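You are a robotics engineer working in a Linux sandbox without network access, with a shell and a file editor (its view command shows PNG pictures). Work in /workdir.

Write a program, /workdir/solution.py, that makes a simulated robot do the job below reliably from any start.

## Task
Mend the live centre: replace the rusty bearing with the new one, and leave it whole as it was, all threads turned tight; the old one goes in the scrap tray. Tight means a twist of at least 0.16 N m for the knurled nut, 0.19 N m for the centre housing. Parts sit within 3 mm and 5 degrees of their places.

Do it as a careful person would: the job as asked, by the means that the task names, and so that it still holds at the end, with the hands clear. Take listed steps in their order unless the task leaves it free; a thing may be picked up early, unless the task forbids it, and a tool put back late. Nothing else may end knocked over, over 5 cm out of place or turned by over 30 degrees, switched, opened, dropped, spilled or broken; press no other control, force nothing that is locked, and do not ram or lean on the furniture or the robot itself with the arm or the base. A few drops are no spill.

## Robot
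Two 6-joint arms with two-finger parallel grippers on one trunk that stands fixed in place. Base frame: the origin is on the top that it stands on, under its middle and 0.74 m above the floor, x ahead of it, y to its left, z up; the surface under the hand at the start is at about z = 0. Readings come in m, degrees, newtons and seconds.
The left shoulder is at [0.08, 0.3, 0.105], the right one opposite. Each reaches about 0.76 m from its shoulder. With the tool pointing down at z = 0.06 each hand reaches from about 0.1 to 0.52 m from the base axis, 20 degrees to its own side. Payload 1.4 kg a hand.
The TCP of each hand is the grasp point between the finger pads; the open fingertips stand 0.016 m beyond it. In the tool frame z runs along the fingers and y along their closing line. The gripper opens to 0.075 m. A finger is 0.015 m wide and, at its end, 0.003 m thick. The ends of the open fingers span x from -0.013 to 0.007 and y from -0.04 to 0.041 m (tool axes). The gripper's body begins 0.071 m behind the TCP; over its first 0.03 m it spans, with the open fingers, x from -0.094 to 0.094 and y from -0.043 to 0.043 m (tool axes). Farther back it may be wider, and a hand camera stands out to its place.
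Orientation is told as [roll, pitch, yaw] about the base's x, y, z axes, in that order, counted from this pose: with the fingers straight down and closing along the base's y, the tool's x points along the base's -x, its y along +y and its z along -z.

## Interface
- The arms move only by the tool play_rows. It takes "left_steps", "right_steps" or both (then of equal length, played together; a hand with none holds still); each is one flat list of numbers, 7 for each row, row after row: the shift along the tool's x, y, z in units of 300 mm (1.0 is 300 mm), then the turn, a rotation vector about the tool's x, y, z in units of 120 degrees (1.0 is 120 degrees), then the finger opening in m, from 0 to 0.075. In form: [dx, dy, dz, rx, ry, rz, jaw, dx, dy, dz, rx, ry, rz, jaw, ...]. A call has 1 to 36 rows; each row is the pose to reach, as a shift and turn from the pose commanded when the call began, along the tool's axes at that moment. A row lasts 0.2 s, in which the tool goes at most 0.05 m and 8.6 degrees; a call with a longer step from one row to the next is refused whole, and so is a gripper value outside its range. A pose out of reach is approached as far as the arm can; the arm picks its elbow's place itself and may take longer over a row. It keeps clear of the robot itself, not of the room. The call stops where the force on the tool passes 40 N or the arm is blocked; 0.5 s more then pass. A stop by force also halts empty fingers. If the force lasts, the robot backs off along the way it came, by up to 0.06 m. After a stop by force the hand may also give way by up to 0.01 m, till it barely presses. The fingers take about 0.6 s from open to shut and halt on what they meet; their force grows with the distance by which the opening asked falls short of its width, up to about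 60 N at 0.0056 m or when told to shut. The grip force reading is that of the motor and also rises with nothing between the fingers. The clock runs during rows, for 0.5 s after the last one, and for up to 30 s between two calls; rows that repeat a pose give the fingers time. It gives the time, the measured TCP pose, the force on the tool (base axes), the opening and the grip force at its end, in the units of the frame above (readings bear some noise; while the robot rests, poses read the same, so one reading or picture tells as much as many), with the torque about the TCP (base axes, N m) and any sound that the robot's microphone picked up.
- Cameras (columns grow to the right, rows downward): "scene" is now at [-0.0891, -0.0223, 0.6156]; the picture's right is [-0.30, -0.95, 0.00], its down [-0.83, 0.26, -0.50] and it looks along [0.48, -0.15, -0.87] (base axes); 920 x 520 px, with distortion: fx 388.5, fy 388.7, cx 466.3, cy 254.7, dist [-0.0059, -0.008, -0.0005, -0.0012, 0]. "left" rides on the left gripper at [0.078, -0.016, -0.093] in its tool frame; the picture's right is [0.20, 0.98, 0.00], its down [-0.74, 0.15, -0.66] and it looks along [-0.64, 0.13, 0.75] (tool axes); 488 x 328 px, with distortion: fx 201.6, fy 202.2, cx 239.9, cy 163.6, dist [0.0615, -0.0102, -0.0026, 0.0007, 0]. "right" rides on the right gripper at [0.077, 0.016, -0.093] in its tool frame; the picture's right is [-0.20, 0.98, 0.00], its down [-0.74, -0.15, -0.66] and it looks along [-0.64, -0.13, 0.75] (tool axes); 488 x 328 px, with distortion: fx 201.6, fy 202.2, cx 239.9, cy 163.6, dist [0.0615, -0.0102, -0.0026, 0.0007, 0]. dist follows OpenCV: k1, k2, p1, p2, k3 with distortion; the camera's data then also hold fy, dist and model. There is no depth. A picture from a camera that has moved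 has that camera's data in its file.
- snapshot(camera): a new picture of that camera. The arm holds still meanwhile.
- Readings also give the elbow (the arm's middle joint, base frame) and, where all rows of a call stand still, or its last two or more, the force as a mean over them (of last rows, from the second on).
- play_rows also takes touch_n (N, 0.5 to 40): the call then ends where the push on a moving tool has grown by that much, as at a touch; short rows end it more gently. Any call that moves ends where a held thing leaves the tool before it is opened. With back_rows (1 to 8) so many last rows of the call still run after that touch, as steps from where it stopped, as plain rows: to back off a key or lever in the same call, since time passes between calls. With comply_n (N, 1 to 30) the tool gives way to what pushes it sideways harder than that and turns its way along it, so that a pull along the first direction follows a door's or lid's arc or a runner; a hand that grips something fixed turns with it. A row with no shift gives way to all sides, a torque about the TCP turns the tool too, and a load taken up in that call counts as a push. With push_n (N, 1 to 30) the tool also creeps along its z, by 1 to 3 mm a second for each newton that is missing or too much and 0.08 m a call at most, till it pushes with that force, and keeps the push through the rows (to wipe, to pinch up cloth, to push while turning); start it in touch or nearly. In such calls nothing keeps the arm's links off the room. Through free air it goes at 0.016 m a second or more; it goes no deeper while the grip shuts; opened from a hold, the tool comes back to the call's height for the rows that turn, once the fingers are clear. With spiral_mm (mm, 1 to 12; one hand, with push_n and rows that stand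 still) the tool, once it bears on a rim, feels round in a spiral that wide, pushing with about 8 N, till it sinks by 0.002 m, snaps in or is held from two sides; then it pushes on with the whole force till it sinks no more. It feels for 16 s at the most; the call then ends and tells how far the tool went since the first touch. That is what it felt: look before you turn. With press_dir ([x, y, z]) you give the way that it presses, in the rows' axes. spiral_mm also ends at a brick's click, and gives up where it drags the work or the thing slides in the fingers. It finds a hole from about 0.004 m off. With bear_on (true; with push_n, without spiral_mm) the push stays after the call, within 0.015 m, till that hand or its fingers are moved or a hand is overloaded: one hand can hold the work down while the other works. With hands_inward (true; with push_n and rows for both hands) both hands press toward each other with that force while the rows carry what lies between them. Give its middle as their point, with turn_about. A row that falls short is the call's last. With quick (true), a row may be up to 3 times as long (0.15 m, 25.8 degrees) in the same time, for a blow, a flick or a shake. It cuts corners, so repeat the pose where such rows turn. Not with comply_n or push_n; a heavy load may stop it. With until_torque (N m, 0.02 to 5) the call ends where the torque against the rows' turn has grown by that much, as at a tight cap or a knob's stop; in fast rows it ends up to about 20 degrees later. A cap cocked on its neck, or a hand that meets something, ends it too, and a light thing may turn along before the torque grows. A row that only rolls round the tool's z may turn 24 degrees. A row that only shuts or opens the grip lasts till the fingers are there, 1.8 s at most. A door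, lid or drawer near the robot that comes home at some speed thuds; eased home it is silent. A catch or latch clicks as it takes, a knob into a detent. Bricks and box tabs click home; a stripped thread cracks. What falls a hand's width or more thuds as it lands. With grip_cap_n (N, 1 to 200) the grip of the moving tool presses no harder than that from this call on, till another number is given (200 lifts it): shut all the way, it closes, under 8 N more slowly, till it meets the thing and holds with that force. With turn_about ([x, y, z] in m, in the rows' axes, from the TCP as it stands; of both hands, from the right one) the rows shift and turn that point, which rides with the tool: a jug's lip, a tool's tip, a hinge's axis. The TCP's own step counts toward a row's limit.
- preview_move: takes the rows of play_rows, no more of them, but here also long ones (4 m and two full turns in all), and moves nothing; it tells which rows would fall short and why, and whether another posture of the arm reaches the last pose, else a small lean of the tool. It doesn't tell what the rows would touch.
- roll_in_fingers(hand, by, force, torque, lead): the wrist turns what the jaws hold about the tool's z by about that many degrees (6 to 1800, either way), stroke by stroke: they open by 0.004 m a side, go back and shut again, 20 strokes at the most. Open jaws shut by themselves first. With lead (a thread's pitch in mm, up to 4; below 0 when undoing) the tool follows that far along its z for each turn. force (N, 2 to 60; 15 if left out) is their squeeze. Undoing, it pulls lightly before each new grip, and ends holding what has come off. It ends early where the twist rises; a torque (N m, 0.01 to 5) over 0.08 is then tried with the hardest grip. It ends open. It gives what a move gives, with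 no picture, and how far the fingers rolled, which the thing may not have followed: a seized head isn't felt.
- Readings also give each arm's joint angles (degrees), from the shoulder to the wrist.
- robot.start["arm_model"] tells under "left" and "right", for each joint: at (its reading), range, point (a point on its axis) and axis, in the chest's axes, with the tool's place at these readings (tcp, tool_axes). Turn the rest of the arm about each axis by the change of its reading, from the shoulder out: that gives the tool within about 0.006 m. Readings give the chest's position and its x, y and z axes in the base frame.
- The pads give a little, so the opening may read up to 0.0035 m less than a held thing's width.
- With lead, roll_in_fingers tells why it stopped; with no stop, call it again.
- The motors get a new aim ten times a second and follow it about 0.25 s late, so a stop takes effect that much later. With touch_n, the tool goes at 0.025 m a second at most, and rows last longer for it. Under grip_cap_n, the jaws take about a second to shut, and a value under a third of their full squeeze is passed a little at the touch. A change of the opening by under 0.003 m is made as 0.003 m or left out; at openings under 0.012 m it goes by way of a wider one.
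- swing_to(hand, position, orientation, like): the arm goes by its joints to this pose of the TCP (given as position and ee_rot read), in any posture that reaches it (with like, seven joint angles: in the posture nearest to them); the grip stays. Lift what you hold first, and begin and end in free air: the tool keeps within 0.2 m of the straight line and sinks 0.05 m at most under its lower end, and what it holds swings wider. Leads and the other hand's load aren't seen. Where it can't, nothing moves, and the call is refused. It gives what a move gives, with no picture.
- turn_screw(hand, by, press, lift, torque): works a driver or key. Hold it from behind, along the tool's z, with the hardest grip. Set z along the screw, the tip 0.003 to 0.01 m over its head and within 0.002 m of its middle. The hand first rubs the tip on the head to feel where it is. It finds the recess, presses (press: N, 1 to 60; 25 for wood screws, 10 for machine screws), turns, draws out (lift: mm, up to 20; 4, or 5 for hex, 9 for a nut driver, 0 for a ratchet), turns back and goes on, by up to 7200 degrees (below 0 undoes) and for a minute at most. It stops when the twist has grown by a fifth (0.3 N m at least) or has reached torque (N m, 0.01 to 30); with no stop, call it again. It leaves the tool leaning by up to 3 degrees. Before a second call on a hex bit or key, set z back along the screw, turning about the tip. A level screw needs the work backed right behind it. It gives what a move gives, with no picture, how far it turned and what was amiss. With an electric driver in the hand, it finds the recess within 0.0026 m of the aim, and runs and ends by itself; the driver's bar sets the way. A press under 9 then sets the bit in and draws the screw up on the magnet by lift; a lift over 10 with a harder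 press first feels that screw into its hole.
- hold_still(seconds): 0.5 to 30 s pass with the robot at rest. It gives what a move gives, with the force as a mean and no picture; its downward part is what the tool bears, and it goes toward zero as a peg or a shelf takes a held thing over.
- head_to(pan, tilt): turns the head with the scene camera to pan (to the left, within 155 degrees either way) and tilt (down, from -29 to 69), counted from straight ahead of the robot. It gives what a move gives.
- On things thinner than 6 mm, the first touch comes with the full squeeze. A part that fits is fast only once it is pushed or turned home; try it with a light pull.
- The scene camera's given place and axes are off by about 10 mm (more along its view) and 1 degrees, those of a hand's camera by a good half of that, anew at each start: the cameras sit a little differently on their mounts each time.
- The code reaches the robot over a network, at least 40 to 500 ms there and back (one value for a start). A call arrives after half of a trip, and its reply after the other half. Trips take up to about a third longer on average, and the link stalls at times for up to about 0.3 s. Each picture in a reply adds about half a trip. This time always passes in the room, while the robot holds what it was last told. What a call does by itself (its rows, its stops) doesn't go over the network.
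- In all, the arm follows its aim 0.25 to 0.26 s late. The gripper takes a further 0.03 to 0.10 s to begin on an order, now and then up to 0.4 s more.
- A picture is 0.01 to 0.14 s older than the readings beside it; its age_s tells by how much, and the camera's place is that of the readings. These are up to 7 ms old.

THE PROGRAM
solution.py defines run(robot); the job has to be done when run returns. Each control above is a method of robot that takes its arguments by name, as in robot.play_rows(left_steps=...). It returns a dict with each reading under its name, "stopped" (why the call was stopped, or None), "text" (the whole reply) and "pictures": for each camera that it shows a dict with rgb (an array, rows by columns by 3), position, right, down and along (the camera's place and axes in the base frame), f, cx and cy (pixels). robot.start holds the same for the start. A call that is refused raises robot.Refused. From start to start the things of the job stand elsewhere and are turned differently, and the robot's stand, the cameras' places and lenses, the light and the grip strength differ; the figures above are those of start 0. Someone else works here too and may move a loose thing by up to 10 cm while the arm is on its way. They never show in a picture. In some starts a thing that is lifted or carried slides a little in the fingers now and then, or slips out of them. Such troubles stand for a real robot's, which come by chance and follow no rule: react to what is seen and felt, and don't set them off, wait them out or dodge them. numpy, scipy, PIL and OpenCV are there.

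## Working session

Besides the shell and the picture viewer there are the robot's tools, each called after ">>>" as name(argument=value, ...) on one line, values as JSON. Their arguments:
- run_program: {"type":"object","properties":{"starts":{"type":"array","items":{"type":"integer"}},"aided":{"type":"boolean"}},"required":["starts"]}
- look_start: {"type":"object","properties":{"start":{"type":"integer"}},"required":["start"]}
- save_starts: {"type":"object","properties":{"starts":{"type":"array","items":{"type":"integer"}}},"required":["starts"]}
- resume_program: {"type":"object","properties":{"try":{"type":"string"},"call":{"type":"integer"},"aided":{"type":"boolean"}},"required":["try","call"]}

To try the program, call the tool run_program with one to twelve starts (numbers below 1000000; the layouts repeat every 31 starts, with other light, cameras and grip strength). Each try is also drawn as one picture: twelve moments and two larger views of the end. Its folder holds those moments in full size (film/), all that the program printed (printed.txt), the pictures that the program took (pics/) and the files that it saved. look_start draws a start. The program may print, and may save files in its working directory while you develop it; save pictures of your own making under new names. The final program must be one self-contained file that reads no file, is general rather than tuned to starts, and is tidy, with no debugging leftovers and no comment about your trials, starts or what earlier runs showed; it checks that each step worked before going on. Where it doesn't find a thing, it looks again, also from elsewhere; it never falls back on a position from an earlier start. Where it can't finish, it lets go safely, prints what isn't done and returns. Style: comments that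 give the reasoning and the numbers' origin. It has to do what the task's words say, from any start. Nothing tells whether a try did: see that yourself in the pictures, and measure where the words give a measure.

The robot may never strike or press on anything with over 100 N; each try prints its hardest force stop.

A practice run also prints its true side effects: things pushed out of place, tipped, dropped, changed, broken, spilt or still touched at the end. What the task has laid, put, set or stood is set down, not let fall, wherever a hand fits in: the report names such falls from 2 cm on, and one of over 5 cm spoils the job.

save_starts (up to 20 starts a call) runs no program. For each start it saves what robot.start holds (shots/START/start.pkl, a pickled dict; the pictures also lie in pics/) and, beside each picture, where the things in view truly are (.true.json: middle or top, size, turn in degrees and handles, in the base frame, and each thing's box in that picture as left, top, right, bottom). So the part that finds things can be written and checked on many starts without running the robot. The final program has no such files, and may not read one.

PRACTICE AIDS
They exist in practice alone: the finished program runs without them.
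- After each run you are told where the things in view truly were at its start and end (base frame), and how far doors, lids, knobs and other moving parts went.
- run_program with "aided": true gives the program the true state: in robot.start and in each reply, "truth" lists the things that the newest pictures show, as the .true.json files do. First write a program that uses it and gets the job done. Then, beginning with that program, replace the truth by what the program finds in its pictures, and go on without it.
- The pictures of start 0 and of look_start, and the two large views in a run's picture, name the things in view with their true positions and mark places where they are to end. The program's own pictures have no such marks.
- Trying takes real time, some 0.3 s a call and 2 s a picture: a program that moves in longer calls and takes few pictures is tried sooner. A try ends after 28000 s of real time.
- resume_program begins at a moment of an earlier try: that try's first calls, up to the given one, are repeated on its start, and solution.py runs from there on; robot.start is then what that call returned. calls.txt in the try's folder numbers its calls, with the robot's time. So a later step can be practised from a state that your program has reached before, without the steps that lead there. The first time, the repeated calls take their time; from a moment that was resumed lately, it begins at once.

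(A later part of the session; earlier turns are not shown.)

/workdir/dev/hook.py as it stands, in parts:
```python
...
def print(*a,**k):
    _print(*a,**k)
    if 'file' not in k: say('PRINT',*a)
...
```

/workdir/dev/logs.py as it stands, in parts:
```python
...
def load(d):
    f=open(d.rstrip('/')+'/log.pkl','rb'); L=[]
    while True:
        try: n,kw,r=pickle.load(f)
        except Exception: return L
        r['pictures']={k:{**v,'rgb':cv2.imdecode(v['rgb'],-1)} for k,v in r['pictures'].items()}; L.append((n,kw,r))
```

View /tmp/a.png

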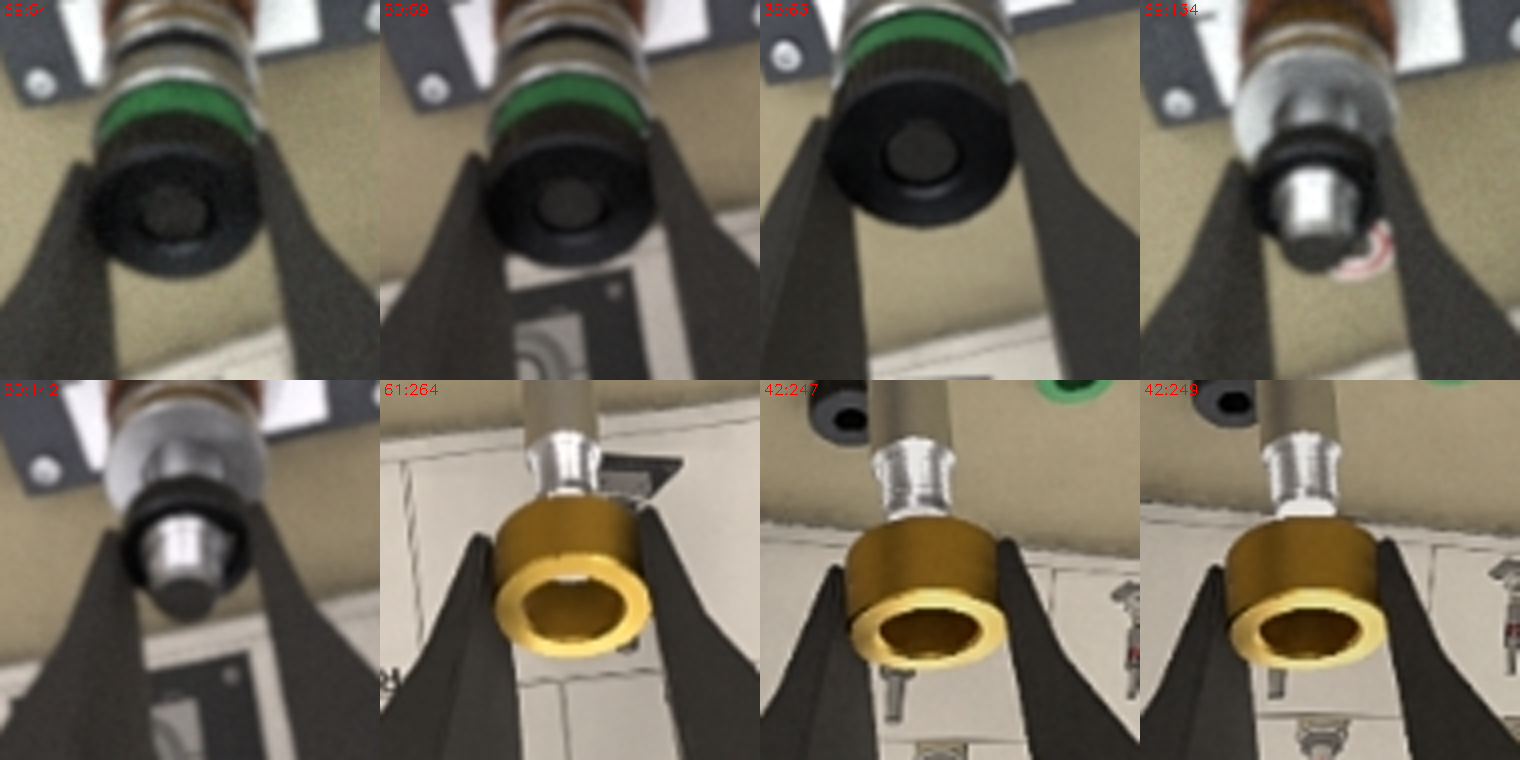

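```bash
cd /workdir; n=$(grep -n "=== brass spacer: mount" runs/031_start42/out.txt | head -1 | cut -d: -f1); sed -n "$n,$((n+58))p" runs/031_start42/out.txt | cut -c1-170;  n=$(grep -n "=== brass spacer: mount" runs/031_start61/out.txt | tail -2 | head -1 | cut -d: -f1); sed -n "$n,$((n+25))p" runs/031_start61/out.txt | cut -c1-170
```

```text
=== brass spacer: mount
  stance yaw_rel -35 tilt 20 room 30
    #239 t=422.4 play_ r n=8 p=[278.2, -67.7, 40.6] e=[-1.0, -17.5, 9.8] F=[-0.5, 0.6, 1.5] Tz=0.05 o=0.0439 g=0.0 
    #240 snapshot right
  loose brass spacer [0.91: o0.91 c1.00 t0.95] [0.2773, -0.0632, 0.003, 0.0] off [-5.32 -2.06  1.13] tint [-0.29  0.74  0.23]
    #241 t=424.5 play_ r n=5 p=[274.0, -68.6, 20.2] e=[-0.8, -17.7, 9.7] F=[0.9, 0.3, 1.1] Tz=0.02 o=0.0439 g=0.1 
    #242 t=426.1 play_ r n=4 p=[273.6, -68.4, 15.4] e=[-0.8, -17.7, 9.7] F=[0.3, -1.7, 12.1] Tz=0.08 o=0.0436 g=0.0 
  touch: over 3.4 depth 5 side [ 1.21 -1.  ]
    #243 t=428.0 play_ r n=3 p=[273.4, -67.8, 15.9] e=[-0.8, -17.7, 9.6] F=[-2.1, -1.5, -0.9] Tz=0.02 o=0.0248 g=31.2 
    #244 t=429.3 play_ r n=3 p=[274.1, -67.7, 43.6] e=[-1.1, -17.4, 9.7] F=[1.0, 0.5, -2.1] Tz=0.03 o=0.0248 g=30.8 
        T brass sleeve [0.275, -0.063, 0.034] tilt 1 z [0.027, 0.041]
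=== brass spacer: mount
  stance yaw_rel -35 tilt 20 room 29
    #245 t=431.8 play_ r n=8 p=[137.4, -169.5, 154.0] e=[-0.6, -20.9, 23.1] F=[1.7, 1.0, 0.2] Tz=0.02 o=0.0248 g=30.9 
        T brass sleeve [0.137, -0.162, 0.145] tilt 3 z [0.137, 0.153]
    #246 t=433.2 play_ r n=3 p=[138.6, -167.3, 148.8] e=[-0.2, -21.5, 22.8] F=[1.2, 1.2, 1.1] Tz=0.05 o=0.0248 g=31.0 
        T brass sleeve [0.138, -0.16, 0.14] tilt 4 z [0.132, 0.149]
    #247 snapshot right
  fixture [1.00: o1.00 c1.00 t0.88]  [ 0.26  0.04  0.21 -2.31 -0.18 -2.21 -6.71 -2.64  1.21  0.13 -0.68] shift [-0.23  0.04 -1.24  0.16 -0.18]
  held brass spacer [0.81: o0.81 c1.00 t0.51] [0.0048, -0.0007, -0.0046, 0.0011, 0.028, -0.0] tint [-0.02  0.51  0.14]
  grasp [-1.59 -0.73 23.91] level at 21.7
  held est-true mm [ 5.67  0.46 -2.45] tilt est 1.8 true 4
  stance yaw_rel -35 tilt 22 room 29
    #248 t=434.9 play_ r n=3 p=[134.1, -170.8, 153.4] e=[-0.3, -23.5, 22.8] F=[2.2, -1.0, -2.6] Tz=0.06 o=0.0248 g=31.1 
        T brass sleeve [0.133, -0.163, 0.145] tilt 6 z [0.136, 0.154]
    #249 snapshot right
  fixture [1.00: o1.00 c1.00 t0.89]  [ 0.11  0.08  0.2  -2.13 -0.26 -2.27 -6.93 -2.36  1.28  0.12 -0.74] shift [-0.5  -0.51 -0.05 -0.07 -0.14]
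  held brass spacer [0.76: o0.76 c1.00 t0.47] [0.0043, -0.0004, -0.0044, 0.0005, 0.0281, -0.0] tint [0.01 0.42 0.14]
  held brass spacer [0.77: o0.77 c1.00 t0.45] [0.0001, -0.0002, -0.0003, 0.0004, 0.0299, -0.0] tint [-0.01  0.51  0.14]
  grasp [-1.22 -0.41 23.53] level at 21.7
  held est-true mm [ 5.46  0.58 -2.51] tilt est 3.7 true 6
  plumb miss [ 0.71 -0.02] over 9.0
    #250 t=437.2 play_ r n=5 p=[134.3, -170.0, 153.4] e=[0.0, -23.5, 22.5] F=[0.6, 0.4, -0.4] Tz=0.08 o=0.0248 g=31.2 
  plumb miss [ 0.59 -0.86] over 8.9
    #251 t=438.9 play_ r n=5 p=[134.4, -170.8, 153.5] e=[-0.2, -23.5, 22.5] F=[0.7, 1.2, -2.2] Tz=0.04 o=0.0248 g=31.0 
  plumb miss [0.5  0.07] over 8.9
  held est-true mm [ 5.7   0.53 -2.66] tilt est 3.6 true 6
    #252 t=440.6 play_ r n=5 p=[136.2, -166.3, 140.9] e=[-6.2, -18.5, 24.6] F=[-2.8, -1.2, 4.0] Tz=-0.01 o=0.0248 g=31.8 
        T brass sleeve [0.134, -0.159, 0.132] tilt 5 z [0.123, 0.14]
  dipped to [-1.4   0.51 -4.91]
    #253 t=442.4 play_ r n=5 p=[140.1, -167.8, 125.1] e=[-0.6, -21.1, 23.0] F=[0.1, 1.9, 1.1] Tz=-0.02 o=0.0248 g=31.0 
        T brass sleeve [0.14, -0.16, 0.117] tilt 4 z [0.109, 0.125]
  stage 0.104 residual [ 3.84 -0.22  2.34]
    #254 t=444.1 play_ r n=5 p=[138.9, -167.2, 105.7] e=[-0.2, -21.1, 22.7] F=[2.8, 0.5, 2.3] Tz=0.04 o=0.0248 g=31.1 
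        T brass sleeve [0.14, -0.16, 0.098] tilt 4 z [0.089, 0.106]
  stage 0.084 residual [ 3.39 -0.05  2.94]
    #255 t=446.1 play_ r n=6 p=[138.7, -166.8, 79.0] e=[-1.2, -20.2, 23.0] F=[1.3, -1.5, 8.3] Tz=0.03 o=0.0248 g=31.1 
        T brass sleeve [0.14, -0.16, 0.071] tilt 3 z [0.063, 0.078]
    #256 t=447.2 play_ r n=2 p=[139.3, -167.1, 78.8] e=[-0.1, -21.2, 22.3] F=[0.7, 0.8, 6.8] Tz=0.05 o=0.0248 g=31.0 
  touch: over -3.4 depth 9 side [3.1  0.36]
  stage 0.063 residual [ 3.1   0.36 -3.42]
    #257 t=448.7 play_ r n=3 p=[139.0, -168.5, 77.2] e=[-0.1, -21.2, 21.8] F=[-0.4, 1.7, 1.4] Tz=0.01 o=0.0396 g=0.0 
        T brass sleeve [0.14, -0.16, 0.07] tilt 0 z [0.063, 0.077]
    #258 t=450.4 play_ r n=5 p=[139.5, -168.3, 152.8] e=[-0.5, -20.7, 22.1] F=[-1.3, -0.1, -1.4] Tz=-0.05 o=0.0396 g=0.1 
=== brass spacer: mount
    #259 t=451.6 head_ r n=0 p=[139.2, -168.7, 152.4] e=[-0.7, -20.4, 22.2] F=[-1.0, -1.5, -2.0] Tz=-0.05 o=0.0396 g=0.1 
    #260 snapshot scene
  feet [1.00: o1.00 c0.98 t1.00] [-0.005, 0.0004, -0.0046, -0.0034, -0.0072, -0.016]
=== thrust race: mount
=== brass spacer: mount
  stance yaw_rel 0 tilt 10 room 29
    #260 t=425.9 play_ r n=8 p=[151.2, -109.3, 156.8] e=[-0.2, -7.5, 71.2] F=[0.0, 2.5, 1.8] Tz=0.0 o=0.0246 g=34.2 
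        T brass sleeve [0.139, -0.088, 0.146] tilt 1 z [0.139, 0.153]
    #261 t=427.1 play_ r n=3 p=[152.5, -107.6, 150.3] e=[-0.5, -8.3, 70.8] F=[1.9, 2.0, 1.5] Tz=0.0 o=0.0246 g=34.3 
        T brass sleeve [0.14, -0.086, 0.14] tilt 2 z [0.133, 0.148]
    #262 snapshot right
  fixture [1.00: o1.00 c0.99 t0.97]  [ -0.31   0.45  -0.29  -3.84  -1.39   1.26 -16.01  -2.29   1.51  -0.26  -0.71] shift [-0.25  0.22  0.13  0.08  0.04]
  held brass spacer [0.62: o0.62 c1.00 t0.84] [0.0032, -0.0004, -0.004, 0.0005, 0.0175, -0.0] tint [-0.06  0.64  0.21]
  held brass spacer [0.82: o0.82 c1.00 t0.67] [0.0055, -0.0008, -0.0073, 0.0005, 0.0823, -0.0] tint [-0.39  0.72  0.21]
  grasp [-6.55 -0.84 26.74] level at 14.5
  held est-true mm [ 3.88  5.05 -6.42] tilt est 2.6 true 2
  stance yaw_rel -5 tilt 15 room 29
    #263 t=428.7 play_ r n=3 p=[148.5, -114.1, 155.8] e=[-0.8, -13.3, 65.6] F=[1.9, 0.8, 0.6] Tz=0.02 o=0.0246 g=34.0 
        T brass sleeve [0.136, -0.092, 0.148] tilt 7 z [0.139, 0.157]
    #264 snapshot right
  fixture [0.98: o0.98 c1.00 t0.96]  [ -0.32   0.42  -0.35  -3.75  -1.44   1.32 -15.95  -2.27   0.92  -0.25  -0.73] shift [-0.2  -0.12 -0.19 -0.05  0.01]
  held brass spacer [0.77: o0.77 c1.00 t0.63] [0.0011, -0.0005, -0.0008, 0.0001, -0.0022, 0.0] tint [-0.12  0.66  0.21]
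  held brass spacer [0.74: o0.74 c1.00 t0.62] [0.0015, -0.0005, -0.0011, 0.0, -0.0061, 0.0] tint [-0.12  0.66  0.21]
  grasp [-7.4  -1.31 27.75] level at 14.4
  held est-true mm [ 6.12  5.97 -6.9 ] tilt est 2.5 true 7
  plumb miss [-0.26 -0.03] over 8.0
  held est-true mm [ 6.12  5.97 -6.9 ] tilt est 2.5 true 7
    #265 t=430.7 play_ r n=5 p=[149.5, -111.6, 141.5] e=[-1.3, -8.8, 65.6] F=[0.1, -0.2, 6.3] Tz=0.02 o=0.0246 g=34.1 
        T brass sleeve [0.137, -0.09, 0.132] tilt 3 z [0.124, 0.139]
  dipped to [-0.42  0.45 -8.37]
```

```bash
cd /workdir; for s in 75 59; do n=$(grep -n "=== knurled nut: mount" runs/031_start$s/out.txt | sed -n 2p | cut -d: -f1); m=$(grep -n "knurled nut is tight" runs/031_start$s/out.txt | cut -d: -f1);  sed -n "$n,${m}p" runs/031_start$s/out.txt | grep -A8 -B3 "dipped\|lost it" | grep -v "plumb\|^--\|stance" | cut -c1-150 | head -90; echo; done
```

```text
  held est-true mm [-0.1  -0.05 -0.4 ] tilt est 4.0 true 4
    #333 t=565.0 play_ r n=5 p=[184.8, -191.8, 141.2] e=[-1.8, -3.5, 36.1] F=[0.9, -0.9, 9.3] Tz=0.05 o=0.0289 g=30.7 
        T knurled nut [0.189, -0.214, 0.131] tilt 3 z [0.124, 0.139]
  dipped to [-2.28 -3.83 -2.06]
    #334 t=566.7 play_ r n=5 p=[184.9, -196.8, 143.9] e=[3.9, -3.3, -8.3] F=[1.3, 0.4, 3.6] Tz=0.08 o=0.0289 g=31.4 
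        T knurled nut [0.188, -0.212, 0.131] tilt 2 z [0.125, 0.138]
    #335 t=567.8 play_ r n=2 p=[185.8, -194.5, 149.9] e=[2.8, -3.2, -8.2] F=[-1.6, -0.5, -3.4] Tz=0.01 o=0.0289 g=31.4 
        T knurled nut [0.189, -0.211, 0.138] tilt 2 z [0.131, 0.145]
  pull: rose 6.4
PRINT The knurled nut did not go on; trying again.
    #336 t=569.7 play_ r n=6 p=[186.9, -187.8, 158.5] e=[-2.1, -7.7, 46.3] F=[0.6, 0.1, -1.1] Tz=0.0 o=0.0289 g=31.2 
        T knurled nut [0.19, -0.21, 0.145] tilt 1 z [0.139, 0.151]
  held est-true mm [1.33 0.57 0.16] tilt est 4.2 true 4
    #341 t=576.6 play_ r n=5 p=[185.9, -193.2, 140.7] e=[-1.8, -2.2, 36.0] F=[0.3, -1.1, 9.7] Tz=0.04 o=0.0289 g=31.8 
        T knurled nut [0.19, -0.215, 0.132] tilt 4 z [0.124, 0.139]
  dipped to [-1.57 -4.74 -1.8 ]
    #342 t=578.4 play_ r n=5 p=[185.7, -199.3, 143.2] e=[3.9, -2.4, -8.4] F=[1.1, 0.7, 5.1] Tz=0.05 o=0.0289 g=31.9 
        T knurled nut [0.187, -0.214, 0.131] tilt 3 z [0.125, 0.138]
    #343 t=579.5 play_ r n=2 p=[184.5, -199.2, 149.5] e=[2.8, -2.0, -8.5] F=[-0.9, -1.5, -2.6] Tz=0.05 o=0.0289 g=31.6 
        T knurled nut [0.187, -0.215, 0.138] tilt 3 z [0.131, 0.145]
  pull: rose 6.4
PRINT The knurled nut did not go on; trying again.
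    #344 t=581.4 play_ r n=6 p=[186.0, -186.8, 158.4] e=[-1.9, -7.6, 46.2] F=[0.3, -0.9, -1.8] Tz=-0.04 o=0.0289 g=31.3 
        T knurled nut [0.189, -0.209, 0.145] tilt 1 z [0.139, 0.152]
  held est-true mm [ 1.12  0.72 -0.19] tilt est 4.5 true 4
    #350 t=590.1 play_ r n=5 p=[186.9, -192.5, 140.9] e=[-2.4, -3.1, 36.2] F=[0.0, -1.0, 10.5] Tz=0.02 o=0.0289 g=31.7 
        T knurled nut [0.191, -0.215, 0.132] tilt 4 z [0.124, 0.139]
  dipped to [ 0.17 -3.96 -2.03]
    #351 t=591.8 play_ r n=5 p=[187.7, -197.9, 143.0] e=[3.8, -3.2, -8.0] F=[0.4, 1.1, 4.6] Tz=0.0 o=0.0289 g=31.7 
        T knurled nut [0.189, -0.213, 0.131] tilt 2 z [0.124, 0.138]
    #352 t=592.9 play_ r n=2 p=[188.0, -196.7, 148.6] e=[2.8, -2.9, -7.9] F=[-1.3, -1.5, -2.9] Tz=0.0 o=0.0289 g=31.5 
        T knurled nut [0.191, -0.212, 0.137] tilt 2 z [0.13, 0.144]
  pull: rose 6.0
PRINT The knurled nut did not go on; trying again.
    #353 t=595.0 play_ r n=6 p=[187.1, -186.9, 157.6] e=[-1.9, -7.5, 46.5] F=[0.5, -0.2, -1.8] Tz=0.0 o=0.0289 g=31.4 
        T knurled nut [0.19, -0.209, 0.144] tilt 1 z [0.138, 0.151]
  held est-true mm [ 0.4   0.83 -0.11] tilt est 4.1 true 4
    #361 t=607.0 play_ r n=5 p=[185.1, -192.2, 141.0] e=[-1.6, -2.9, 35.9] F=[0.5, -1.4, 9.3] Tz=0.07 o=0.0289 g=31.1 
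        T knurled nut [0.189, -0.214, 0.131] tilt 3 z [0.124, 0.139]
  dipped to [-2.09 -3.3  -1.78]
    #362 t=608.8 play_ r n=5 p=[186.3, -196.6, 143.1] e=[4.0, -3.0, -8.3] F=[-0.6, 0.0, 6.5] Tz=0.03 o=0.0289 g=31.4 
        T knurled nut [0.188, -0.211, 0.131] tilt 3 z [0.125, 0.138]
    #363 t=609.9 play_ r n=2 p=[185.9, -196.7, 148.8] e=[2.6, -2.8, -8.2] F=[-0.9, -1.0, -2.9] Tz=0.06 o=0.0289 g=31.1 
        T knurled nut [0.189, -0.212, 0.137] tilt 2 z [0.13, 0.144]
  pull: rose 5.8
PRINT The knurled nut did not go on; trying again.
    #364 t=611.8 play_ r n=6 p=[187.2, -187.9, 156.9] e=[-2.1, -7.1, 46.0] F=[0.2, -0.4, -2.5] Tz=-0.03 o=0.0289 g=30.7 
        T knurled nut [0.19, -0.21, 0.144] tilt 1 z [0.137, 0.15]
  held est-true mm [ 0.77  1.24 -0.88] tilt est 3.8 true 4
    #372 t=624.0 play_ r n=5 p=[184.7, -194.1, 140.6] e=[-2.2, -1.8, 36.1] F=[-0.3, -0.8, 9.8] Tz=0.03 o=0.0289 g=31.7 
        T knurled nut [0.189, -0.216, 0.132] tilt 4 z [0.124, 0.139]
  dipped to [-2.25 -5.97 -1.91]
    #373 t=625.8 play_ r n=5 p=[185.0, -200.1, 142.9] e=[3.7, -1.8, -8.1] F=[-1.5, 0.3, 5.9] Tz=0.04 o=0.0289 g=31.4 
        T knurled nut [0.186, -0.215, 0.131] tilt 4 z [0.125, 0.138]
    #374 t=626.9 play_ r n=2 p=[185.8, -199.1, 148.3] e=[2.7, -1.6, -8.0] F=[-1.1, -1.7, -2.5] Tz=0.03 o=0.0289 g=31.3 
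        T knurled nut [0.188, -0.214, 0.137] tilt 3 z [0.13, 0.144]
  pull: rose 5.7
PRINT The knurled nut did not go on; trying again.
    #375 t=628.8 play_ r n=6 p=[186.0, -186.1, 157.7] e=[-1.8, -7.3, 46.2] F=[0.4, -0.4, -1.9] Tz=-0.03 o=0.0289 g=31.7 
        T knurled nut [0.189, -0.209, 0.145] tilt 1 z [0.138, 0.151]
  held est-true mm [ 0.73  0.28 -0.27] tilt est 4.3 true 5
    #381 t=637.4 play_ r n=5 p=[187.6, -192.0, 141.0] e=[-2.7, -3.0, 36.2] F=[0.9, -0.9, 9.7] Tz=0.01 o=0.0289 g=31.5 
        T knurled nut [0.192, -0.214, 0.132] tilt 4 z [0.124, 0.139]
  dipped to [ 1.42 -3.65 -2.02]
    #382 t=639.1 play_ r n=5 p=[188.1, -198.0, 143.2] e=[3.7, -3.2, -8.0] F=[0.7, 0.6, 4.9] Tz=0.08 o=0.0289 g=31.7 
        T knurled nut [0.189, -0.213, 0.131] tilt 2 z [0.125, 0.138]
    #383 t=640.2 play_ r n=2 p=[187.3, -197.5, 149.8] e=[2.7, -2.9, -8.1] F=[-1.3, -0.2, -3.0] Tz=0.04 o=0.0289 g=31.3 
        T knurled nut [0.19, -0.213, 0.138] tilt 2 z [0.131, 0.144]
  pull: rose 6.7
PRINT The knurled nut did not go on; trying again.
    #384 t=642.2 play_ r n=6 p=[186.0, -186.7, 156.5] e=[-1.8, -7.0, 46.3] F=[1.1, 0.2, -2.2] Tz=-0.02 o=0.0289 g=31.4 
        T knurled nut [0.189, -0.209, 0.144] tilt 1 z [0.137, 0.15]
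  held est-true mm [ 0.93  0.74 -0.39] tilt est 4.2 true 5
    #390 t=650.7 play_ r n=5 p=[185.5, -188.8, 139.5] e=[-0.7, -3.4, 36.1] F=[0.2, -0.7, 9.1] Tz=0.0 o=0.0291 g=32.0 
        T knurled nut [0.19, -0.21, 0.13] tilt 0 z [0.124, 0.136]
  dipped to [-1.13  0.31 -3.52]
    #391 t=652.5 play_ r n=5 p=[186.8, -193.6, 142.1] e=[3.7, -3.4, -8.2] F=[3.3, -1.8, 4.6] Tz=0.05 o=0.0291 g=31.6 
    #392 t=653.6 play_ r n=2 p=[187.3, -193.3, 141.6] e=[2.1, -2.5, -7.9] F=[-2.3, -3.3, -9.5] Tz=0.0 o=0.0291 g=32.2 
  pull: rose 0.1
    #393 t=655.1 play_ r n=3 p=[188.2, -193.3, 142.1] e=[3.4, -2.9, -7.8] F=[1.5, 1.4, 2.3] Tz=-0.06 o=0.0429 g=0.1 
=== knurled nut: mount
  swing [ 150. -125.  125.    0.]
    #394 t=657.4 play_ r n=7 p=[188.5, -186.4, 143.1] e=[-0.9, -7.2, 36.7] F=[1.8, 0.8, 1.4] Tz=0.0 o=0.0499 g=0.1 
    #395 snapshot right
    #421 t=737.5 play_ r n=3 p=[177.0, -175.8, 139.3] e=[-5.7, 2.0, 161.1] F=[1.4, -2.0, 0.5] Tz=0.05 o=0.0281 g=35.1 
    #422 t=740.2 play_ r n=12 p=[199.1, -198.8, 135.6] e=[5.4, -9.0, -26.8] F=[2.1, -3.3, 0.5] Tz=-0.22 o=0.0257 g=24.6 ['stopped in row 11 (right han
  stroke turned 0.27 by -187 stopped in row 11 (right hand): the torque grew by the amount asked; the commanded pose is now the measured one
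PRINT Knurled nut: the fingers lost it in turning; trying again.
=== knurled nut: mount
    #423 t=741.2 swing r n=0 p=[200.5, -199.5, 136.1] e=[5.0, -9.4, -23.7] F=[1.5, -2.9, 2.9] Tz=0.28 o=0.0247 g=28.7 

  held est-true mm [ 2.86  0.74 -0.42] tilt est 1.8 true 3
    #390 t=602.0 play_ l n=5 p=[195.1, 101.4, 144.2] e=[-1.2, 4.8, -58.5] F=[-1.2, 1.1, 3.8] Tz=0.01 o=0.0284 g=35.0 
        T knurled nut [0.188, 0.087, 0.131] tilt 0 z [0.125, 0.137]
  dipped to [-1.5  -1.51 -0.63]
    #391 t=603.6 play_ l n=5 p=[196.0, 103.3, 142.7] e=[-2.9, 2.8, -102.8] F=[2.0, -2.4, 1.4] Tz=0.03 o=0.0284 g=35.5 
        T knurled nut [0.186, 0.088, 0.131] tilt 0 z [0.125, 0.137]
    #392 t=604.5 play_ l n=2 p=[197.1, 103.9, 147.6] e=[-3.8, 2.8, -102.7] F=[-2.2, 2.7, -2.7] Tz=0.01 o=0.0284 g=35.1 
        T knurled nut [0.187, 0.087, 0.135] tilt 0 z [0.129, 0.141]
  pull: rose 5.0
PRINT The knurled nut did not go on; trying again.
    #393 t=606.3 play_ l n=6 p=[195.1, 103.3, 156.4] e=[-0.9, 3.1, -47.6] F=[-0.6, -1.1, -2.5] Tz=-0.03 o=0.0284 g=34.5 
        T knurled nut [0.188, 0.089, 0.144] tilt 2 z [0.137, 0.15]
  held est-true mm [ 2.83 -0.2  -0.99] tilt est 2.3 true 3
    #401 t=617.3 play_ l n=5 p=[197.1, 104.5, 143.1] e=[-0.2, 4.9, -58.3] F=[0.2, 1.1, 5.0] Tz=0.04 o=0.0284 g=35.2 
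        T knurled nut [0.19, 0.09, 0.13] tilt 0 z [0.124, 0.136]
  dipped to [ 1.3   1.74 -1.68]
    #402 t=618.9 play_ l n=5 p=[199.9, 104.8, 141.3] e=[-2.5, 2.7, -102.5] F=[0.7, -2.0, 2.1] Tz=0.07 o=0.0284 g=34.9 
    #403 t=619.9 play_ l n=2 p=[200.0, 106.0, 142.4] e=[-4.2, 3.5, -102.4] F=[-2.6, 3.1, -5.4] Tz=0.01 o=0.0284 g=35.5 
  pull: rose 0.8
    #404 t=621.3 play_ l n=3 p=[199.5, 104.7, 143.9] e=[-3.1, 3.1, -102.6] F=[1.6, -2.0, 1.0] Tz=-0.01 o=0.0436 g=0.1 
=== knurled nut: mount
  swing [ 150. -120.  125.    0.]
    #405 t=623.3 play_ l n=7 p=[198.5, 101.9, 140.7] e=[-1.3, 4.5, -57.0] F=[-1.3, 2.3, -1.1] Tz=-0.05 o=0.0504 g=0.0 
    #406 snapshot left
```

```bash
cd /workdir; cat dev/logs.py; python3 - <<'E'
import sys; sys.path[:0]=['/workdir/dev']
from logs import load
L=[l for l in load('runs/031_start75') if 'refused' not in l[2]]
for k in (331,332,333,334,340,341,349,350,389,390): print(k,L[k][2]['right_joint angles'],L[k][2]['right_position'],L[k][2]['right_contact_force'])
L=[l for l in load('runs/031_start59') if 'refused' not in l[2]]
for k in (389,390,400,401): print(k,L[k][2]['left_joint angles'],L[k][2]['left_position'],L[k][2]['left_contact_force'])
E
sed -n "$(grep -n '#32[6-9] \|#33[0-3] ' runs/031_start75/out.txt | head -1 | cut -d: -f1),+22p" runs/031_start75/out.txt | cut -c1-150
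```

```text
import pickle,cv2,glob
def load(d):
    f=open(d.rstrip('/')+'/log.pkl','rb'); L=[]
    while True:
        try: n,kw,r=pickle.load(f)
        except Exception: return L
        r['pictures']={k:{**v,'rgb':cv2.imdecode(v['rgb'],-1)} for k,v in r['pictures'].items()}; L.append((n,kw,r))
331 [41.8, -22.9, 0.0, 114.8, 77.8, 91.8, 5.6] [0.183, -0.1914, 0.1558] [1.9, 1.3, 1.7]
332 [42.0, -22.9, 0.0, 114.8, 77.9, 92.2, 5.7] [0.1828, -0.1918, 0.1558] [1.3, 0.7, 1.2]
333 [41.6, -16.6, 0.0, 114.5, 78.8, 92.1, 5.4] [0.1848, -0.1918, 0.1412] [0.9, -0.9, 9.3]
334 [28.9, -21.5, 0.0, 117.2, 79.2, 88.9, 37.2] [0.1849, -0.1968, 0.1439] [1.3, 0.4, 3.6]
340 [41.6, -22.9, 0.0, 114.5, 78.2, 91.9, 5.7] [0.183, -0.1925, 0.1571] [0.5, 1.4, 0.5]
341 [41.0, -15.6, 0.0, 114.1, 79.5, 92.0, 5.0] [0.1859, -0.1932, 0.1407] [0.3, -1.1, 9.7]
349 [41.8, -22.7, 0.0, 114.7, 77.8, 92.4, 5.8] [0.1846, -0.1921, 0.1557] [0.0, 2.3, 0.2]
350 [41.6, -16.1, 0.0, 114.3, 79.0, 92.7, 5.4] [0.1869, -0.1925, 0.1409] [0.0, -1.0, 10.5]
389 [41.9, -22.7, 0.0, 114.7, 77.3, 91.8, 5.7] [0.1842, -0.1892, 0.1557] [0.3, 0.9, 0.4]
390 [41.2, -16.2, 0.0, 114.6, 78.3, 91.0, 5.0] [0.1855, -0.1888, 0.1395] [0.2, -0.7, 9.1]
389 [55.5, 4.9, 0.0, 94.6, 82.9, 89.2, -3.0] [0.196, 0.1021, 0.1486] [-0.7, 1.2, -0.8]
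390 [55.6, 7.0, 0.0, 93.8, 84.0, 89.0, -2.9] [0.1951, 0.1014, 0.1442] [-1.2, 1.1, 3.8]
400 [55.5, 3.6, 0.0, 94.6, 83.6, 89.6, -2.5] [0.1948, 0.1056, 0.1541] [1.4, -1.4, 1.0]
401 [55.5, 6.8, 0.0, 94.4, 83.8, 90.1, -2.8] [0.1971, 0.1045, 0.1431] [0.2, 1.1, 5.0]
    #326 t=554.2 play_ r n=3 p=[186.7, -189.1, 156.4] e=[-1.0, -11.2, 36.4] F=[1.6, 0.1, 1.2] Tz=0.03 o=0.0289 g=30.9 
        T knurled nut [0.19, -0.212, 0.142] tilt 4 z [0.134, 0.149]
    #327 snapshot right
  fixture [1.00: o1.00 c0.99 t0.98]  [ 0.2   0.29  0.42  6.68 -1.63  2.55 29.45 -8.23 -3.24  0.19 -0.43] shift [-0.14 -0.16 -0.32 -0.17 -0.06]
  held knurled nut [0.90: o0.90 c0.94 t0.90] [-0.0003, -0.0003, -0.0006, 0.0, -0.0023, 0.0] tint [-1.26 -0.36 -0.09]
  grasp [-2.54 -0.35 18.67] level at -0.5
  held est-true mm [ 1.72  0.34 -0.97] tilt est 4.7 true 4
  plumb miss [-3.12 -0.71] over 9.3
    #328 t=556.4 play_ r n=5 p=[182.4, -190.1, 156.8] e=[-0.5, -10.4, 36.3] F=[1.1, 1.6, 0.9] Tz=0.04 o=0.0289 g=31.8 
        T knurled nut [0.187, -0.212, 0.142] tilt 4 z [0.135, 0.149]
  plumb miss [ 1.1  -1.16] over 9.9
    #329 t=558.1 play_ r n=5 p=[183.0, -191.6, 156.5] e=[-1.2, -10.3, 36.3] F=[1.4, 0.5, 1.5] Tz=0.05 o=0.0289 g=31.6 
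        T knurled nut [0.188, -0.214, 0.142] tilt 4 z [0.135, 0.149]
  plumb miss [0.51 0.38] over 9.7
    #330 t=559.8 play_ r n=5 p=[184.4, -190.5, 156.4] e=[-1.1, -10.7, 36.3] F=[2.0, 1.3, 0.5] Tz=0.01 o=0.0289 g=31.1 
        T knurled nut [0.189, -0.212, 0.142] tilt 4 z [0.134, 0.149]
  plumb miss [-0.9  -0.71] over 9.3
    #331 t=561.5 play_ r n=5 p=[183.0, -191.4, 155.8] e=[-0.7, -10.5, 36.0] F=[1.9, 1.3, 1.7] Tz=-0.02 o=0.0289 g=31.5 
        T knurled nut [0.187, -0.212, 0.141] tilt 4 z [0.134, 0.148]
  plumb miss [0.7 0.3] over 8.9
    #332 t=563.3 play_ r n=5 p=[182.8, -191.8, 155.8] e=[-1.1, -10.3, 36.2] F=[1.3, 0.7, 1.2] Tz=0.06 o=0.0289 g=31.4 
  plumb miss [0.91 0.81] over 8.9
  held est-true mm [-0.1  -0.05 -0.4 ] tilt est 4.0 true 4
```

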